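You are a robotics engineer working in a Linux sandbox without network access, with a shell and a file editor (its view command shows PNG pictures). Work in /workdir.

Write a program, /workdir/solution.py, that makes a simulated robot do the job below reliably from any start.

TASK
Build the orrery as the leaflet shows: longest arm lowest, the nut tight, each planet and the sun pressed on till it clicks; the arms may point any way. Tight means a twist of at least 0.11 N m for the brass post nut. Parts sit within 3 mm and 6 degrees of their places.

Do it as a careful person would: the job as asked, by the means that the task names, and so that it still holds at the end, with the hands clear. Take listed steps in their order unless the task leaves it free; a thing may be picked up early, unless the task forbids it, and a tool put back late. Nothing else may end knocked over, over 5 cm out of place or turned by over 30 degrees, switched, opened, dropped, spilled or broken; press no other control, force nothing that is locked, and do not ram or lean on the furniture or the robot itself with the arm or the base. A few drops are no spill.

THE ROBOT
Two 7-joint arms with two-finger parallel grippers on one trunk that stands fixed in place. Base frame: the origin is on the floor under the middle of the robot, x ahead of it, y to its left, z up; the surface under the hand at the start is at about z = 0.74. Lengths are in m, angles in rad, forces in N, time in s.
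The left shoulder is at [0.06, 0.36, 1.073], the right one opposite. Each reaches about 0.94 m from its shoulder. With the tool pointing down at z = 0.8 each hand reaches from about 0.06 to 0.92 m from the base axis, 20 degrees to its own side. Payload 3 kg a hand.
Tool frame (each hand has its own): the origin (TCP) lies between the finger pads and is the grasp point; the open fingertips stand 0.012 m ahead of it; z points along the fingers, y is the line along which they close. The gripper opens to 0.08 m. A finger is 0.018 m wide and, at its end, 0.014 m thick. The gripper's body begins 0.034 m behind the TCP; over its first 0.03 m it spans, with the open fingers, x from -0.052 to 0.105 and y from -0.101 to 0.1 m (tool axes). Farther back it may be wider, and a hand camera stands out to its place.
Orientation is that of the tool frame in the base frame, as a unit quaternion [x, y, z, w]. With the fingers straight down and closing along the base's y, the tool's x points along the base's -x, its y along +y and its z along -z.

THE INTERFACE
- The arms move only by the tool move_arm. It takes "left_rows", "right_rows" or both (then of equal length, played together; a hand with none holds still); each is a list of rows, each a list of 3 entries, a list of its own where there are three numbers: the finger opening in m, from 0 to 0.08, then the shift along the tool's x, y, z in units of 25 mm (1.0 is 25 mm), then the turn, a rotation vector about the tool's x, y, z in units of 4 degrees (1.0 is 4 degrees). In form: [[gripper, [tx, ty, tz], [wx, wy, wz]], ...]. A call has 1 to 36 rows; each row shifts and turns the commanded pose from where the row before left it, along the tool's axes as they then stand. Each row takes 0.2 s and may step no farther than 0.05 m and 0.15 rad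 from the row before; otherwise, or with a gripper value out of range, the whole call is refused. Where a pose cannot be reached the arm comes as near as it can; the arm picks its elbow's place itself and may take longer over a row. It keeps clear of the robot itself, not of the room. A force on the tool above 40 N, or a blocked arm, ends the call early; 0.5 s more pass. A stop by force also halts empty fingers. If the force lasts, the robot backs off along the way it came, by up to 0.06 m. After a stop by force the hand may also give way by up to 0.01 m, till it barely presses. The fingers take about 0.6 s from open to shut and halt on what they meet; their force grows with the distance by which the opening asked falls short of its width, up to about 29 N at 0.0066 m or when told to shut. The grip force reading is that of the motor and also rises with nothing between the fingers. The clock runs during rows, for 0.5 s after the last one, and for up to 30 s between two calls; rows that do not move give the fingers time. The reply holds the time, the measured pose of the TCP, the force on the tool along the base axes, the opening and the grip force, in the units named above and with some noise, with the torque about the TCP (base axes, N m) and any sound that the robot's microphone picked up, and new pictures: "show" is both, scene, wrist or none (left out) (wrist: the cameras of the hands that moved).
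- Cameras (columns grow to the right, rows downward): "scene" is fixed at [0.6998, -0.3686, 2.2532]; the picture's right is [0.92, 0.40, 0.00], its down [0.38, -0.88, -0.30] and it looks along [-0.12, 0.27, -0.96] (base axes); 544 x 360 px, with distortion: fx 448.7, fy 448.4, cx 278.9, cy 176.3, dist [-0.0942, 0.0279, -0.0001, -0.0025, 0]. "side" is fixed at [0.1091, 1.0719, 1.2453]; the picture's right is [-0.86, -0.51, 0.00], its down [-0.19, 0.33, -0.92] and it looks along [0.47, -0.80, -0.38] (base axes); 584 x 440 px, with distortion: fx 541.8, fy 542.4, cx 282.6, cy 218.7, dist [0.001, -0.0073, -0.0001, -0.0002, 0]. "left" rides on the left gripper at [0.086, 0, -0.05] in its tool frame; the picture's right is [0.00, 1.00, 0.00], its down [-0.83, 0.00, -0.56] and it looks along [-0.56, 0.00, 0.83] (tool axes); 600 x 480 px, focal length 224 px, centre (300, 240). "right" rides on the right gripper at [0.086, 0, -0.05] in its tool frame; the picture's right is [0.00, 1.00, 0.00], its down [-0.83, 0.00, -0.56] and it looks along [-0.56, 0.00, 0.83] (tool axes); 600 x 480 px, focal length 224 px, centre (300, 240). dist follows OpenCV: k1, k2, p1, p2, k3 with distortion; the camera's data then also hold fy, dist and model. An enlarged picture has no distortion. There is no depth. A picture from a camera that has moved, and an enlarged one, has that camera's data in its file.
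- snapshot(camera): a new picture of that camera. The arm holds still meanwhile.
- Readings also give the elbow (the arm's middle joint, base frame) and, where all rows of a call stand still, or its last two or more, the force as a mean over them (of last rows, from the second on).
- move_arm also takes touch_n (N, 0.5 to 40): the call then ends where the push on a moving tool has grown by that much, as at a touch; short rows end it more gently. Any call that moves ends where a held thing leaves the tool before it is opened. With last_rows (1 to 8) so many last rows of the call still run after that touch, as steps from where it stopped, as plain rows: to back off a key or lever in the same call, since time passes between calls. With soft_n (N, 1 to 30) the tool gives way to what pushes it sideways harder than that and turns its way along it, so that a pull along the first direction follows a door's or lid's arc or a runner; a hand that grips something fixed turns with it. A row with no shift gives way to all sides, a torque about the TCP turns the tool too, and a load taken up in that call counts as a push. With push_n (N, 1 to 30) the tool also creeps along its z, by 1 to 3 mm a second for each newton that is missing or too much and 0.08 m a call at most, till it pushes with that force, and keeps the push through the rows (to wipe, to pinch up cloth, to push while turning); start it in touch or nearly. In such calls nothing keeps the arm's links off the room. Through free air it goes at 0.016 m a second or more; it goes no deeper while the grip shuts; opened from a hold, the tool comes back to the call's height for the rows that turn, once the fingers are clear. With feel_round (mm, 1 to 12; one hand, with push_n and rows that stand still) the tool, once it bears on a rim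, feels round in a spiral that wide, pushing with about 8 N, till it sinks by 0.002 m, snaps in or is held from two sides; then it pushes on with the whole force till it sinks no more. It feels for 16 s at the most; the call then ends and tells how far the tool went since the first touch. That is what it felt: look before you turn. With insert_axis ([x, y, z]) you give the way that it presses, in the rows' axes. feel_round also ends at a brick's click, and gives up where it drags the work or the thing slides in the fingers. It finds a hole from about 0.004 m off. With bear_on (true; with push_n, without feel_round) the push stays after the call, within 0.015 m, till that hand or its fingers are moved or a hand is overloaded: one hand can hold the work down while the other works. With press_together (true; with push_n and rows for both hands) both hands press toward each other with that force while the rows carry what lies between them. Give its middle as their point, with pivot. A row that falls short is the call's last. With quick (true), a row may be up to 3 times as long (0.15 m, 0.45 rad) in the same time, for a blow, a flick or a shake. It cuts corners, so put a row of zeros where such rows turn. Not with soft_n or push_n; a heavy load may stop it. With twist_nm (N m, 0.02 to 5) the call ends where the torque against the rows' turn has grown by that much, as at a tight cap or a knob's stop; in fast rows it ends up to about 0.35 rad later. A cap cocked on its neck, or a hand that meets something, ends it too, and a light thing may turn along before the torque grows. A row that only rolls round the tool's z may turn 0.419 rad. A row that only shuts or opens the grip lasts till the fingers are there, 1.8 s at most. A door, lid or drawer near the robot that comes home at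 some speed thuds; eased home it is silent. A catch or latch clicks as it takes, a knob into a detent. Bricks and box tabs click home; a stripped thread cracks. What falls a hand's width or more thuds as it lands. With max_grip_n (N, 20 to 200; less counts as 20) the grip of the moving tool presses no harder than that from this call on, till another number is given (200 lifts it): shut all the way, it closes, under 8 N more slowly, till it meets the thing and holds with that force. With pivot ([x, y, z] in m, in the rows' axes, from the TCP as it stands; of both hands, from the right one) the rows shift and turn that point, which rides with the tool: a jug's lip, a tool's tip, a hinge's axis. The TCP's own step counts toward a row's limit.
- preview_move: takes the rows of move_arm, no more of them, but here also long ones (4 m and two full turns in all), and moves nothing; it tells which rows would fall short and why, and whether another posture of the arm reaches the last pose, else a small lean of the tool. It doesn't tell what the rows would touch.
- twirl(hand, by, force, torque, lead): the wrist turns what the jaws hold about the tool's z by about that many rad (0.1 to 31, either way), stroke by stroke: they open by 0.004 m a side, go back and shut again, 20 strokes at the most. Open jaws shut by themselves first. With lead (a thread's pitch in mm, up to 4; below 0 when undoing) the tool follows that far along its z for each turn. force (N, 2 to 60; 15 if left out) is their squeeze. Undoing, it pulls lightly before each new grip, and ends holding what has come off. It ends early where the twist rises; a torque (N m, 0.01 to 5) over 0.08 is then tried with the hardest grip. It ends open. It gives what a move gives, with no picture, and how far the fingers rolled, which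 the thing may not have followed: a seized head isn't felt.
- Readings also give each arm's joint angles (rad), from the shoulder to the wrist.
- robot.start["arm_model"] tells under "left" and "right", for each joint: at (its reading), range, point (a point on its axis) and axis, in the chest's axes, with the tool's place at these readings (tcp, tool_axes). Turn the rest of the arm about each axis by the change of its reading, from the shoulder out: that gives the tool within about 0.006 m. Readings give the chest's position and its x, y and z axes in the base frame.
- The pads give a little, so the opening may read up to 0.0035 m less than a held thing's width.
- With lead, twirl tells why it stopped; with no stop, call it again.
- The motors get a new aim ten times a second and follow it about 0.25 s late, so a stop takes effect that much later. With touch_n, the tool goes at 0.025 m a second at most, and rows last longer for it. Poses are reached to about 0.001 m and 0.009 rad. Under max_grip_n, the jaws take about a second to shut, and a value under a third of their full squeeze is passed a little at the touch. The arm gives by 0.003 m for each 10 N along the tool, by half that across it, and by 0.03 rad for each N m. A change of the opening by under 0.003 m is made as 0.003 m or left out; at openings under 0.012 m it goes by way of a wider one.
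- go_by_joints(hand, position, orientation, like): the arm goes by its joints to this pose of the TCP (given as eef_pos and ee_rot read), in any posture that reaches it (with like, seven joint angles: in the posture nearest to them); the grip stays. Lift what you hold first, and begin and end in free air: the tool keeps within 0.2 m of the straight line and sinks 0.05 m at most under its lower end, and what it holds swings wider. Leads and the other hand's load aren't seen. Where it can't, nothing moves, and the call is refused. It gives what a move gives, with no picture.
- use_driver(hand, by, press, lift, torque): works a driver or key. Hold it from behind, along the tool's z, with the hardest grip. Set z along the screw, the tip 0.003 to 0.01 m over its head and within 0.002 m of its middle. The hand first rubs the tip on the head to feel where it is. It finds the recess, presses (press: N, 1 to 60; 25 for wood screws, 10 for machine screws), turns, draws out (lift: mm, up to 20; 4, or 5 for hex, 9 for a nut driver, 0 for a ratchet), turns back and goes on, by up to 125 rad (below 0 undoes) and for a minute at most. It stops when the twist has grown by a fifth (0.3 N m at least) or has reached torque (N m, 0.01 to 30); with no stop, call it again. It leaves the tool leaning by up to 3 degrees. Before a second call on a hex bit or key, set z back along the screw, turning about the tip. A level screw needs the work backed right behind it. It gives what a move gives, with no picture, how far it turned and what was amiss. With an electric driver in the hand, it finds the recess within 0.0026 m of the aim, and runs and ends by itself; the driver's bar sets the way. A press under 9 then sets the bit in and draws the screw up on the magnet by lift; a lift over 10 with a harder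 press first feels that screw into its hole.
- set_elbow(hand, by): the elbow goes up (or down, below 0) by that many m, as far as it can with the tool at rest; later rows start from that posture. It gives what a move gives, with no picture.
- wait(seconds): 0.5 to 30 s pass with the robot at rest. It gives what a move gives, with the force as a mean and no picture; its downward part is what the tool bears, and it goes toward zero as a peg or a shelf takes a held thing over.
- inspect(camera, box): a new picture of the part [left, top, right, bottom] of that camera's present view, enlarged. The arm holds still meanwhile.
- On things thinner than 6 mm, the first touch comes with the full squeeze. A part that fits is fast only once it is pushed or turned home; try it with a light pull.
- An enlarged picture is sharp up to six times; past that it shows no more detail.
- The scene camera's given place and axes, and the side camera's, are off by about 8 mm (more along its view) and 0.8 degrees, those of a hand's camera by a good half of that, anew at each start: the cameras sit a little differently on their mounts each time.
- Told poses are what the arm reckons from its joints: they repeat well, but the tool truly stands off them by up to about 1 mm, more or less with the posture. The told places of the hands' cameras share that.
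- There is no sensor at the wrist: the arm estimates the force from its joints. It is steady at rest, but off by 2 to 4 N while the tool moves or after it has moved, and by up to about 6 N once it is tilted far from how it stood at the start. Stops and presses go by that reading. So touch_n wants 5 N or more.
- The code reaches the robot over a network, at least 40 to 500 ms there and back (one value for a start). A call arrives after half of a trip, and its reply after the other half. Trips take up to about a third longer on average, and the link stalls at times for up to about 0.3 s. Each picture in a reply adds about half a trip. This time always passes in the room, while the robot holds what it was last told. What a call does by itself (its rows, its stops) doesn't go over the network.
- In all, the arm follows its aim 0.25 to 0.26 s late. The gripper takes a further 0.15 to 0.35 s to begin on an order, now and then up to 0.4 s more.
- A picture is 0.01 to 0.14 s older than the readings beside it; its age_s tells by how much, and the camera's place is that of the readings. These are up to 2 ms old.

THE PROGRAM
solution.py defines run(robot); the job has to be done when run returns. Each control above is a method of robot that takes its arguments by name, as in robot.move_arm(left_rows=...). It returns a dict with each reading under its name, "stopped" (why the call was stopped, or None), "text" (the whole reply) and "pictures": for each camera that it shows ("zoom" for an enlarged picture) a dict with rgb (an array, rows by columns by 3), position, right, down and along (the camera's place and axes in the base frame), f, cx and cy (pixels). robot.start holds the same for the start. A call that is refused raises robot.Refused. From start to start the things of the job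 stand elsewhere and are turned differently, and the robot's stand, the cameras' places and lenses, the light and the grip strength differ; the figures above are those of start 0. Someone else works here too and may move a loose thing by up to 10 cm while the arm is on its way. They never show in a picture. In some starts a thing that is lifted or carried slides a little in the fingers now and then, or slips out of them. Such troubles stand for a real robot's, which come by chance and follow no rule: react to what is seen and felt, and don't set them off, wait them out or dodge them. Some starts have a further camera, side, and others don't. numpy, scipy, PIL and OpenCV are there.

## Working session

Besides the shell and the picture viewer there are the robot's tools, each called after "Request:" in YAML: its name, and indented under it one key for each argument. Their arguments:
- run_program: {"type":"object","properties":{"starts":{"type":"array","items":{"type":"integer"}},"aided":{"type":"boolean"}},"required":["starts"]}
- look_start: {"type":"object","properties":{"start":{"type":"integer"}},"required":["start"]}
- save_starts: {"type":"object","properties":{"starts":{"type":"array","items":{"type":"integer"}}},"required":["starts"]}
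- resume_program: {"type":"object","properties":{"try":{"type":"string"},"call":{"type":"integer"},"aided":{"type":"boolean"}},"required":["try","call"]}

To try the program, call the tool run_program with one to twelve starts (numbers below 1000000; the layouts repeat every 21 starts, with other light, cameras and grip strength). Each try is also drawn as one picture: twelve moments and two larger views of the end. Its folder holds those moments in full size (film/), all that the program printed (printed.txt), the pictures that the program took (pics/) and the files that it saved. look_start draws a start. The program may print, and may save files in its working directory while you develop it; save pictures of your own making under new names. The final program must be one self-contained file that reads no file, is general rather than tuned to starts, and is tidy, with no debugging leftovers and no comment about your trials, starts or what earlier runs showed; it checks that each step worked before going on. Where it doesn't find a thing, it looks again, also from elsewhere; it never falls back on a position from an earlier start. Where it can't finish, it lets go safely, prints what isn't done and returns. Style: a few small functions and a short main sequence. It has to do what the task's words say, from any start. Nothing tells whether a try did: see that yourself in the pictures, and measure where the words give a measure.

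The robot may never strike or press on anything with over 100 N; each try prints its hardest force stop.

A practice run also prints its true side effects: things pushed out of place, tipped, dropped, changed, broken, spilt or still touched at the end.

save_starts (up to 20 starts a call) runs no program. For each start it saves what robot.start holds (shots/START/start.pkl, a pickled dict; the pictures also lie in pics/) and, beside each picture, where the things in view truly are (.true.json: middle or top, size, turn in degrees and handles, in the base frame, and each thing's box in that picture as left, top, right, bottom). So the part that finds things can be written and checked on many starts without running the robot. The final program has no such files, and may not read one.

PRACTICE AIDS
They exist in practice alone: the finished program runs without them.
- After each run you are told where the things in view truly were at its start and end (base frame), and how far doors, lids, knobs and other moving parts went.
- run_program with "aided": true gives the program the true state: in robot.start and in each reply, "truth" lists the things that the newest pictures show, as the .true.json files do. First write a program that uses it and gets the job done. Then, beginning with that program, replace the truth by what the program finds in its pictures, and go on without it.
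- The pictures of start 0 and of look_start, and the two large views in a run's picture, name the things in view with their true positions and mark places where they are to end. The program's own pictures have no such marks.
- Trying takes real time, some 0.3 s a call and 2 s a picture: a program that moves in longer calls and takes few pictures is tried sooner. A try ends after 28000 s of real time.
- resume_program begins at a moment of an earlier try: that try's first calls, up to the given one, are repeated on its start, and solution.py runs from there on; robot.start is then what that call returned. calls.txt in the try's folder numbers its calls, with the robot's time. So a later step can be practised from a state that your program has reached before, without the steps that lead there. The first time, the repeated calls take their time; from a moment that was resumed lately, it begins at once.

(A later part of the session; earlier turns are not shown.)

```bash
cd /workdir && wc -l src/*.py && ls runs | tail -5
```

```text
  162 src/10_geometry.py
  199 src/15_things.py
  132 src/20_view.py
  271 src/30_hand.py
   59 src/40_calib.py
  217 src/45_finding.py
  250 src/50_world.py
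  154 src/60_planning.py
  297 src/70_steps.py
   68 src/90_main.py
 1809 total
047_start1
048_start1
049_start1
050_start1
051_start1
```

```bash
cd /workdir && cat src/10_geometry.py src/15_things.py
```

```text
"""Builds the orrery in the leaflet's order: the arms, the nut, the sun, the planets and the ring."""
from contextlib import suppress
from dataclasses import dataclass, field
from functools import cached_property, lru_cache
from itertools import product

import cv2
import numpy as np
from numpy.linalg import inv, norm
from scipy.sparse.csgraph import dijkstra
from scipy.spatial.transform import Rotation

UP = np.array([0.0, 0.0, 1.0])
TOOL_DOWN = np.diag([-1.0, 1.0, -1.0])
CAMERA_AT = np.array([0.086, 0.0, -0.05])
CAMERA_AXES = np.array([[0.0, -0.8269, -0.5623], [1.0, 0.0, 0.0], [0.0, -0.5623, 0.8269]])
YAWS = np.arange(-180, 180, 15)

TABLE_Z, TRAY_Z = 0.740, 0.749
DIAL_HEIGHT, DIAL_RINGS = 0.019, (0.0647, 0.0446)
COLLAR_HEIGHT, SHOULDER_HEIGHT, POST_HEIGHT = 0.040, 0.129, 0.141
HUB_HEIGHT, SOCKET_HEIGHT, PEG_LENGTH, PIN_LENGTH = 0.011, 0.012, 0.011, 0.0075
NUT_HEIGHT, NUT_PIN_HEIGHT, SUN_RADIUS, SUN_FLAT = 0.030, 0.0405, 0.020, 0.0192
LIKELY, SURE = 0.5, 0.58
TORQUE = 0.2
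HOVER, RETREAT, RELEASE, ROD_OPENING = 0.06, 0.045, 0.009, 0.015
# how far the tool is to lean from a part's own axis, so that the hand's camera sees it go on
LEANS = {"arm": 0, "nut": 35, "sun": 20, "planet": 34, "ring": 10}

# the arm's colour, length and height, the ball's colours and radius, and the way the arm is to point
PLANETS = {"neptune": ("blue", 0.223, 0.118, "blue", 0.0105, 180),
           "uranus": ("teal", 0.199, 0.107, "teal", 0.011, -150),
           "saturn": ("yellow", 0.164, 0.094, "yellow", 0.013, 150),
           "jupiter": ("brown", 0.124, 0.080, "brown cream", 0.016, -150),
           "mars": ("red", 0.098, 0.077, "red", 0.0075, 150),
           "earth": ("green", 0.078, 0.064, "sea shoal shore land", 0.0095, -150),
           "venus": ("white", 0.058, 0.053, "white", 0.009, 0),
           "mercury": ("grey", 0.040, 0.044, "grey", 0.007, 150)}
ORDER = [name + " arm" for name in PLANETS] + ["nut", "sun", *list(PLANETS)[4:], *list(PLANETS)[:4], "ring"]

# logarithms of red over green, of blue over green and of the lightness, against the table's; the lightness's spread
COLOURS = {"table": (0, 0, 0, 0.4), "wood": (0.25, -0.35, 0, 0.4), "paper": (0.06, -0.05, 0.35, 0.25),
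           "cloth": (-0.35, 0.41, -0.5, 0.5), "navy": (-0.11, 0.35, -0.9, 0.5), "brass": (0.27, -0.93, -0.2, 0.8),
           "blue": (-0.26, 0.77, -0.45, 0.6), "teal": (-0.7, -0.02, -0.1, 0.5), "yellow": (0.21, -0.78, 0, 0.5),
           "brown": (0.41, -0.43, -0.3, 0.35), "red": (0.8, -0.2, -0.4, 0.5), "green": (-0.72, -0.52, -0.35, 0.5),
           "white": (0.08, -0.11, 0.25, 0.3), "grey": (0.045, 0.005, -0.22, 0.25), "cream": (0.12, -0.25, 0.25, 0.3),
           "orange": (0.62, -1.18, -0.3, 0.6), "sea": (-0.52, 0.32, -0.5, 0.4), "shoal": (-0.66, 0.17, -0.5, 0.4),
           "shore": (-0.7, -0.2, -0.5, 0.4), "land": (-0.62, -0.45, -0.5, 0.4),
           "glint": (0.1, -0.53, 0.55, 0.25), "dull": (0.21, -0.6, -0.3, 0.5)}
BRASS = "brass glint dull"


class Failed(Exception):
    """A step did not work."""


class NoWay(Failed):
    """A hand cannot get where it should."""


class Missing(Failed):
    """A part cannot be found."""


class Dropped(Failed):
    """The held part has left the fingers."""


# ---------------------------------------------------------------- geometry

def unit(v):
    return v / np.maximum(norm(v, axis=-1, keepdims=True), 1e-12)


def turn(rotvecs):
    w = np.asarray(rotvecs, float)
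    return Rotation.from_rotvec(w.reshape(-1, 3).copy()).as_matrix().reshape(w.shape + (3,))


def rotvec(R):
    return Rotation.from_matrix(R).as_rotvec()


def spin(degrees, axis=UP):
    return turn(np.radians(degrees)[..., None] * np.asarray(axis))


def swing(a, b):
    """The shortest turn that takes direction a to b."""
    axis = np.cross(a, b)
    return turn(unit(axis + 1e-9) * np.arctan2(norm(axis, axis=-1), (a * b).sum(-1))[..., None])


def angle(a, b):
    return np.degrees(np.arccos(np.clip((unit(a) * unit(b)).sum(-1), -1, 1)))


def heading(v):
    return np.degrees(np.arctan2(v[..., 1], v[..., 0]))


def toward(degrees):
    a = np.radians(degrees)
    return np.stack([np.cos(a), np.sin(a), 0 * a], -1)


def tool(yaw, pitch=0.0):
    """Fingers down, the camera facing yaw; a pitch leans the fingertips that way too."""
    return spin(yaw) @ spin(pitch, [0, -1, 0]) @ TOOL_DOWN


def pose(p, R=np.eye(3)):
    """A pose as a 4 x 4 matrix, or a stack of them."""
    p = np.asarray(p, float)
    T = np.zeros(np.broadcast_shapes(p.shape[:-1], R.shape[:-2]) + (4, 4))
    T[..., :3, :3], T[..., :3, 3], T[..., 3, 3] = R, p, 1
    return T


def place(T):
    return T[..., :3, 3]


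def axes(T):
    return T[..., :3, :3]


def axis(T):
    return T[..., :3, 2]


def shifted(T, by):
    return pose(place(T) + by, axes(T))


def carried(T, points):
    """Points given in the frame T, in the frame that T is given in."""
    points = np.asarray(points, float)
    return points @ np.swapaxes(axes(T), -1, -2) + (place(T)[..., None, :] if points.ndim > 1 else place(T))


def nudged(T, x, about):
    """The pose shifted by x[:3] and turned by x[3:] about a point, all in its own frame."""
    R = turn(x[..., 3:])
    return T @ pose(x[..., :3] + about - R @ about, R)


def grid(*values):
    """All combinations of the values, one column each."""
    return [column.ravel() for column in np.meshgrid(*values, indexing="ij")]


def line(a, b):
    return np.linspace(a, b, int(np.clip(norm(b - a) / 0.0007, 3, 60)))


def circle(centre, normal, radius):
    u = unit(np.cross(normal, [0.3, 0.5, 0.8]))
    a = np.linspace(0, 2 * np.pi, int(np.clip(radius / 0.00017, 20, 80)), endpoint=False)[:, None]
    return centre + radius * (np.cos(a) * u + np.sin(a) * np.cross(normal, u))


# ---------------------------------------------------------------- things

@dataclass(eq=False)
class Solid:
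    """A ball, a drum about z or a block, by its middle and its half sizes."""
    kind: str
    centre: np.ndarray
    half: np.ndarray
    colour: str = None
    bore: float = 0.0
    turned: np.ndarray = None

    def spread(self, offsets):
        return self.centre + (offsets if self.turned is None else offsets @ self.turned.T)

    def gap(self, points):
        """The distance to the surface, below 0 inside."""
        d = points - self.centre
        x, y, z = np.moveaxis(abs(d if self.turned is None else d @ self.turned), -1, 0)
        if self.kind == "ball":
            return np.sqrt(x * x + y * y + z * z) - self.half[0]
        if self.kind == "drum":
            r = np.sqrt(x * x + y * y)
            out = [np.maximum(r - self.half[0], self.bore - r if self.bore else -1), z - self.half[2]]
        else:
            out = [x - self.half[0], y - self.half[1], z - self.half[2]]
        return np.sqrt(sum(np.maximum(o, 0) ** 2 for o in out)) + np.minimum(np.maximum.reduce(out), 0)

    def beads(self):
        """Small balls that line the surface from inside, as rows of x, y, z and radius."""
        if self.kind == "ball":
            return np.append(self.centre, self.half[0])[None]
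        r = min(self.half.min(), max(0.002, 0.36 * self.half.min()))
        room = self.half - r
        cells = np.column_stack(grid(*[np.linspace(-1, 1, int(np.ceil(h / r)) + 1) for h in room]))
        cells = cells[abs(cells).max(1) == 1]
        if self.kind == "drum":
            cells[:, :2] = unit(cells[:, :2]) * abs(cells[:, :2]).max(1, keepdims=True)
        return np.column_stack([self.spread(cells * room), np.full(len(cells), r)])

    def probes(self):
        """Where its colour is to show and where not, each as points and a blur; and how much that counts."""
        r = np.sort(self.half)[1]
        if r > 0.03:
            rim = toward(np.arange(0, 360, 12))
            rim /= abs(rim).max(1, keepdims=True) if self.kind == "block" else 1
            return [(self.spread(rim * (self.half + out) + self.half * UP), 0.004) for out in (-0.008, 0.008)], 1
        core, longest = np.zeros((1, 3)), np.eye(3)[self.half.argmax()]
        if self.bore > r / 2:
            core, r = toward(np.arange(0, 360, 30)) * (r + self.bore) / 2, (r - self.bore) / 2
        elif self.half.max() > 2 * r:
            core = np.linspace(-longest, longest, 10) * (self.half.max() - r)
        return [(self.spread(core), 0.5 * r), (self.spread(core), 1.5 * r)], min(r, 0.006) ** 2

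    def edges(self, eye):
        """The curves that may show as edges from the eye."""
        d, r, h = eye - self.centre, self.half[0], self.half[2] * UP
        if self.kind == "block":
            return [self.spread(line(*self.half * np.roll([[-0.97, y, z], [0.97, y, z]], k, 1)))
                    for y, z, k in product((-1, 1), (-1, 1), range(3))]
        if self.kind == "ball":
            k = r * r / (d @ d)
            return [circle(self.centre + k * d, unit(d), r * np.sqrt(1 - k))]
        rims = [circle(self.centre + end, UP, radius) for end in (h, -h) for radius in (r, self.bore) if radius]
        side = np.degrees(np.arccos(min(1, r / norm(d[:2]))))
        return rims + [self.centre + r * toward(heading(d) + a) + line(-0.9 * h, 0.9 * h) for a in (side, -side)]


def ball(centre, radius, colour=None):
    return Solid("ball", np.array(centre, float), np.full(3, radius), colour)


def drum(bottom, top, radius, colour=None, bore=0.0, x=0.0):
    return Solid("drum", np.array([x, 0, (bottom + top) / 2]), np.array([radius, radius, (top - bottom) / 2]),
                 colour, bore)


def block(low, high, colour=None):
    return Solid("block", np.add(low, high) / 2, abs(np.subtract(high, low)) / 2, colour)


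@dataclass(eq=False)
class Thing:
    """Solids in a frame of their own, z up when built; pose is None while its place is not known."""
    name: str
    kind: str
    solids: list
    pose: np.ndarray = None
    clicked: bool = False
    fitted: bool = False
    shunned: list = field(default_factory=list)

    @cached_property
    def beads(self):
        return np.concatenate([solid.beads() for solid in self.solids])

    @cached_property
    def bounds(self):
        reach = np.array([s.half if s.turned is None else abs(s.turned) @ s.half for s in self.solids])
        centres = np.array([s.centre for s in self.solids])
        return block((centres - reach).min(0), (centres + reach).max(0))

    def gap(self, points):
        local = carried(inv(self.pose), points)
        return np.minimum.reduce([solid.gap(local) for solid in self.solids])

    def allows(self, points):
        """Whether the points lie away from where it was looked for in vain."""
        return np.all([norm(points - wrong, axis=-1) > 0.015 for wrong in [np.zeros(3), *self.shunned]], 0)

    def at(self, T):
        return Thing(self.name, self.kind, self.solids, T)


def clearances(beads, things, most=0.03):
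    """How far each row of beads stays from each thing, up to most."""
    gaps = np.full((len(things), len(beads)), most)
    low, high = (beads[..., :3] - beads[..., 3:]).min(1), (beads[..., :3] + beads[..., 3:]).max(1)
    for thing, gap in zip(things, gaps):
        middle, half = carried(thing.pose, thing.bounds.centre), abs(axes(thing.pose)) @ thing.bounds.half + most
        rows = np.flatnonzero(((low < middle + half) & (high > middle - half)).all(1))
        row, column = np.nonzero((abs(beads[rows, :, :3] - middle) < half + beads[rows, :, 3:]).all(2))
        near = beads[rows[row], column]
        np.minimum.at(gap, rows[row], thing.gap(near[:, :3]) - near[:, 3])
    return gaps


def clearance(beads, things, most=0.03):
    return clearances(beads, things, most).min(0, initial=most)


def in_sight(eyes, points, things, skip=0.0007):
    """Whether nothing lies on the line between each eye and its point."""
    way = eyes - points
    steps = np.minimum(skip + np.linspace(0, 1, 60) ** 1.7 * 0.25, norm(way, axis=1, keepdims=True) - 0.03)
    line = points[..., None, :] + unit(way)[:, None] * steps[..., None]
    return clearance(np.concatenate([line, np.zeros_like(line[..., :1])], 2), things, 0.001) > -0.0002


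def beads_at(poses, beads):
    points = carried(poses, beads[:, :3])
    return np.concatenate([points, np.broadcast_to(beads[:, 3:], points.shape[:-1] + (1,))], -1)


def make_parts():
    """The kit's parts by name."""
    parts = [Thing("stand", "stand", [drum(0, DIAL_HEIGHT, 0.075, "navy"), drum(DIAL_HEIGHT, COLLAR_HEIGHT, 0.017),
                                      drum(COLLAR_HEIGHT, SHOULDER_HEIGHT, 0.005),
                                      drum(SHOULDER_HEIGHT, POST_HEIGHT - 0.001, 0.0039),
                                      drum(POST_HEIGHT - 0.001, POST_HEIGHT, 0.003)])]
    for name, (colour, length, height, tints, radius, _) in PLANETS.items():
        parts.append(Thing(name + " arm", "arm", [
            drum(0, HUB_HEIGHT, 0.013, BRASS, 0.0051), block([0.013, -0.005, 0], [length + 0.005, 0.005, 0.004], colour),
            drum(0.004, height - SOCKET_HEIGHT, 0.003, x=length),
            drum(height - SOCKET_HEIGHT, height, 0.0055, BRASS, 0.0021, x=length)]))
        collar = PIN_LENGTH - PEG_LENGTH - radius
        tip, flange = collar - PIN_LENGTH, [drum(-0.0043, -0.001, 0.016)] * (name == "saturn")
        parts.append(Thing(name, "planet", [ball([0, 0, 0], radius, tints), *flange, drum(collar, 0.001 - radius, 0.004, BRASS),
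                                            drum(tip + 0.002, collar, 0.002, BRASS), drum(tip, tip + 0.002, 0.0014)]))
    parts += [Thing("nut", "nut", [drum(0, NUT_HEIGHT, 0.0108, BRASS), drum(NUT_HEIGHT, NUT_PIN_HEIGHT - 0.001, 0.003, BRASS)]),
              Thing("sun", "sun", [ball([0, 0, 0], SUN_RADIUS, "orange")]),
              Thing("ring", "ring", [drum(-0.002, 0.002, 0.0225, "cream", 0.01335)])]
    return {part.name: part for part in parts}


def make_room(front, wall):
    """The table, the wall beside it and the shelf over it."""
    return Thing("room", "room", [block([front, wall, 0.6], [front + 0.8, 1.6, TABLE_Z]),
                                  block([-1, wall - 0.3, 0], [2, wall, 2]),
                                  block([front + 0.44, wall, 1.38], [2, 1.6, 2]),
                                  block([front + 0.58, wall, 1.26], [2, 1.6, 2])], np.eye(4))


def make_props():
    """What else lies on the table: a tray on each side, the leaflet and a cloth."""
    props, top = [], TRAY_Z - TABLE_Z
    for name, side in (("left tray", 1), ("right tray", -1)):
        posts = [(-0.1245, 0.06, 0.008), (-0.06, 0.085, 0.008), (0, 0.06, 0.008), (0.055, 0.089, 0.008), (-0.13, 0, 0.004),
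                 (0.13, 0, 0.004), (0.13, -0.05, 0.004), (-0.13, -0.1, 0.004), (0.122, 0.074, 0.007 - 0.004 * side)]
        props.append(Thing(name, "tray", [block([-0.159, -0.124, 0], [0.159, 0.124, top], "wood")] + [
            block([x - w, side * y - w, top], [x + w, side * y + w, top + 0.013]) for x, y, w in posts]))
    sheet = Solid("block", np.array([0.0705, 0, 0.133]), np.array([0.1505, 0.21, 0.002]), "paper", turned=spin(-62, [0, 1, 0]))
    return props + [Thing("leaflet", "leaflet", [sheet, block([0.09, -0.21, 0], [0.2, 0.21, 0.17])]),
                    Thing("cloth", "cloth", [drum(0, 0.06, 0.11, "cloth"), drum(0, 0.035, 0.125), drum(0, 0.085, 0.09)])]


@lru_cache(maxsize=None)
def gripper(millimetres):
    """The gripper at that opening, in the tool's frame, fingers first."""
    w = millimetres / 2000
    fingers = [block([-x, side * w, back], [x, side * (w + thick), front]) for side in (1, -1) for x, thick, back, front
               in ((0.009, 0.015, 0.001, 0.0116), (0.0098, 0.018, -0.012, 0.003), (0.0105, 0.0245, -0.036, -0.010))]
    body = [block([-0.0195, -0.102, -0.06], [0.0195, 0.102, -0.034]), block([-0.024, -0.104, -0.106], [0.024, 0.104, -0.048]),
            block([-0.054, -0.018, -0.084], [-0.02, 0.018, -0.0435]), drum(-0.172, -0.104, 0.047),
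            block([-0.03, -0.09, -0.142], [0.03, 0.09, -0.112]), block([0.02, -0.014, -0.1], [0.085, 0.014, -0.07]),
            Solid("block", np.array([0.0905, 0, -0.0645]), np.array([0.0145, 0.0145, 0.0145]), turned=spin(42, [0, 1, 0]))]
    return Thing("gripper", "gripper", fingers + body)
```

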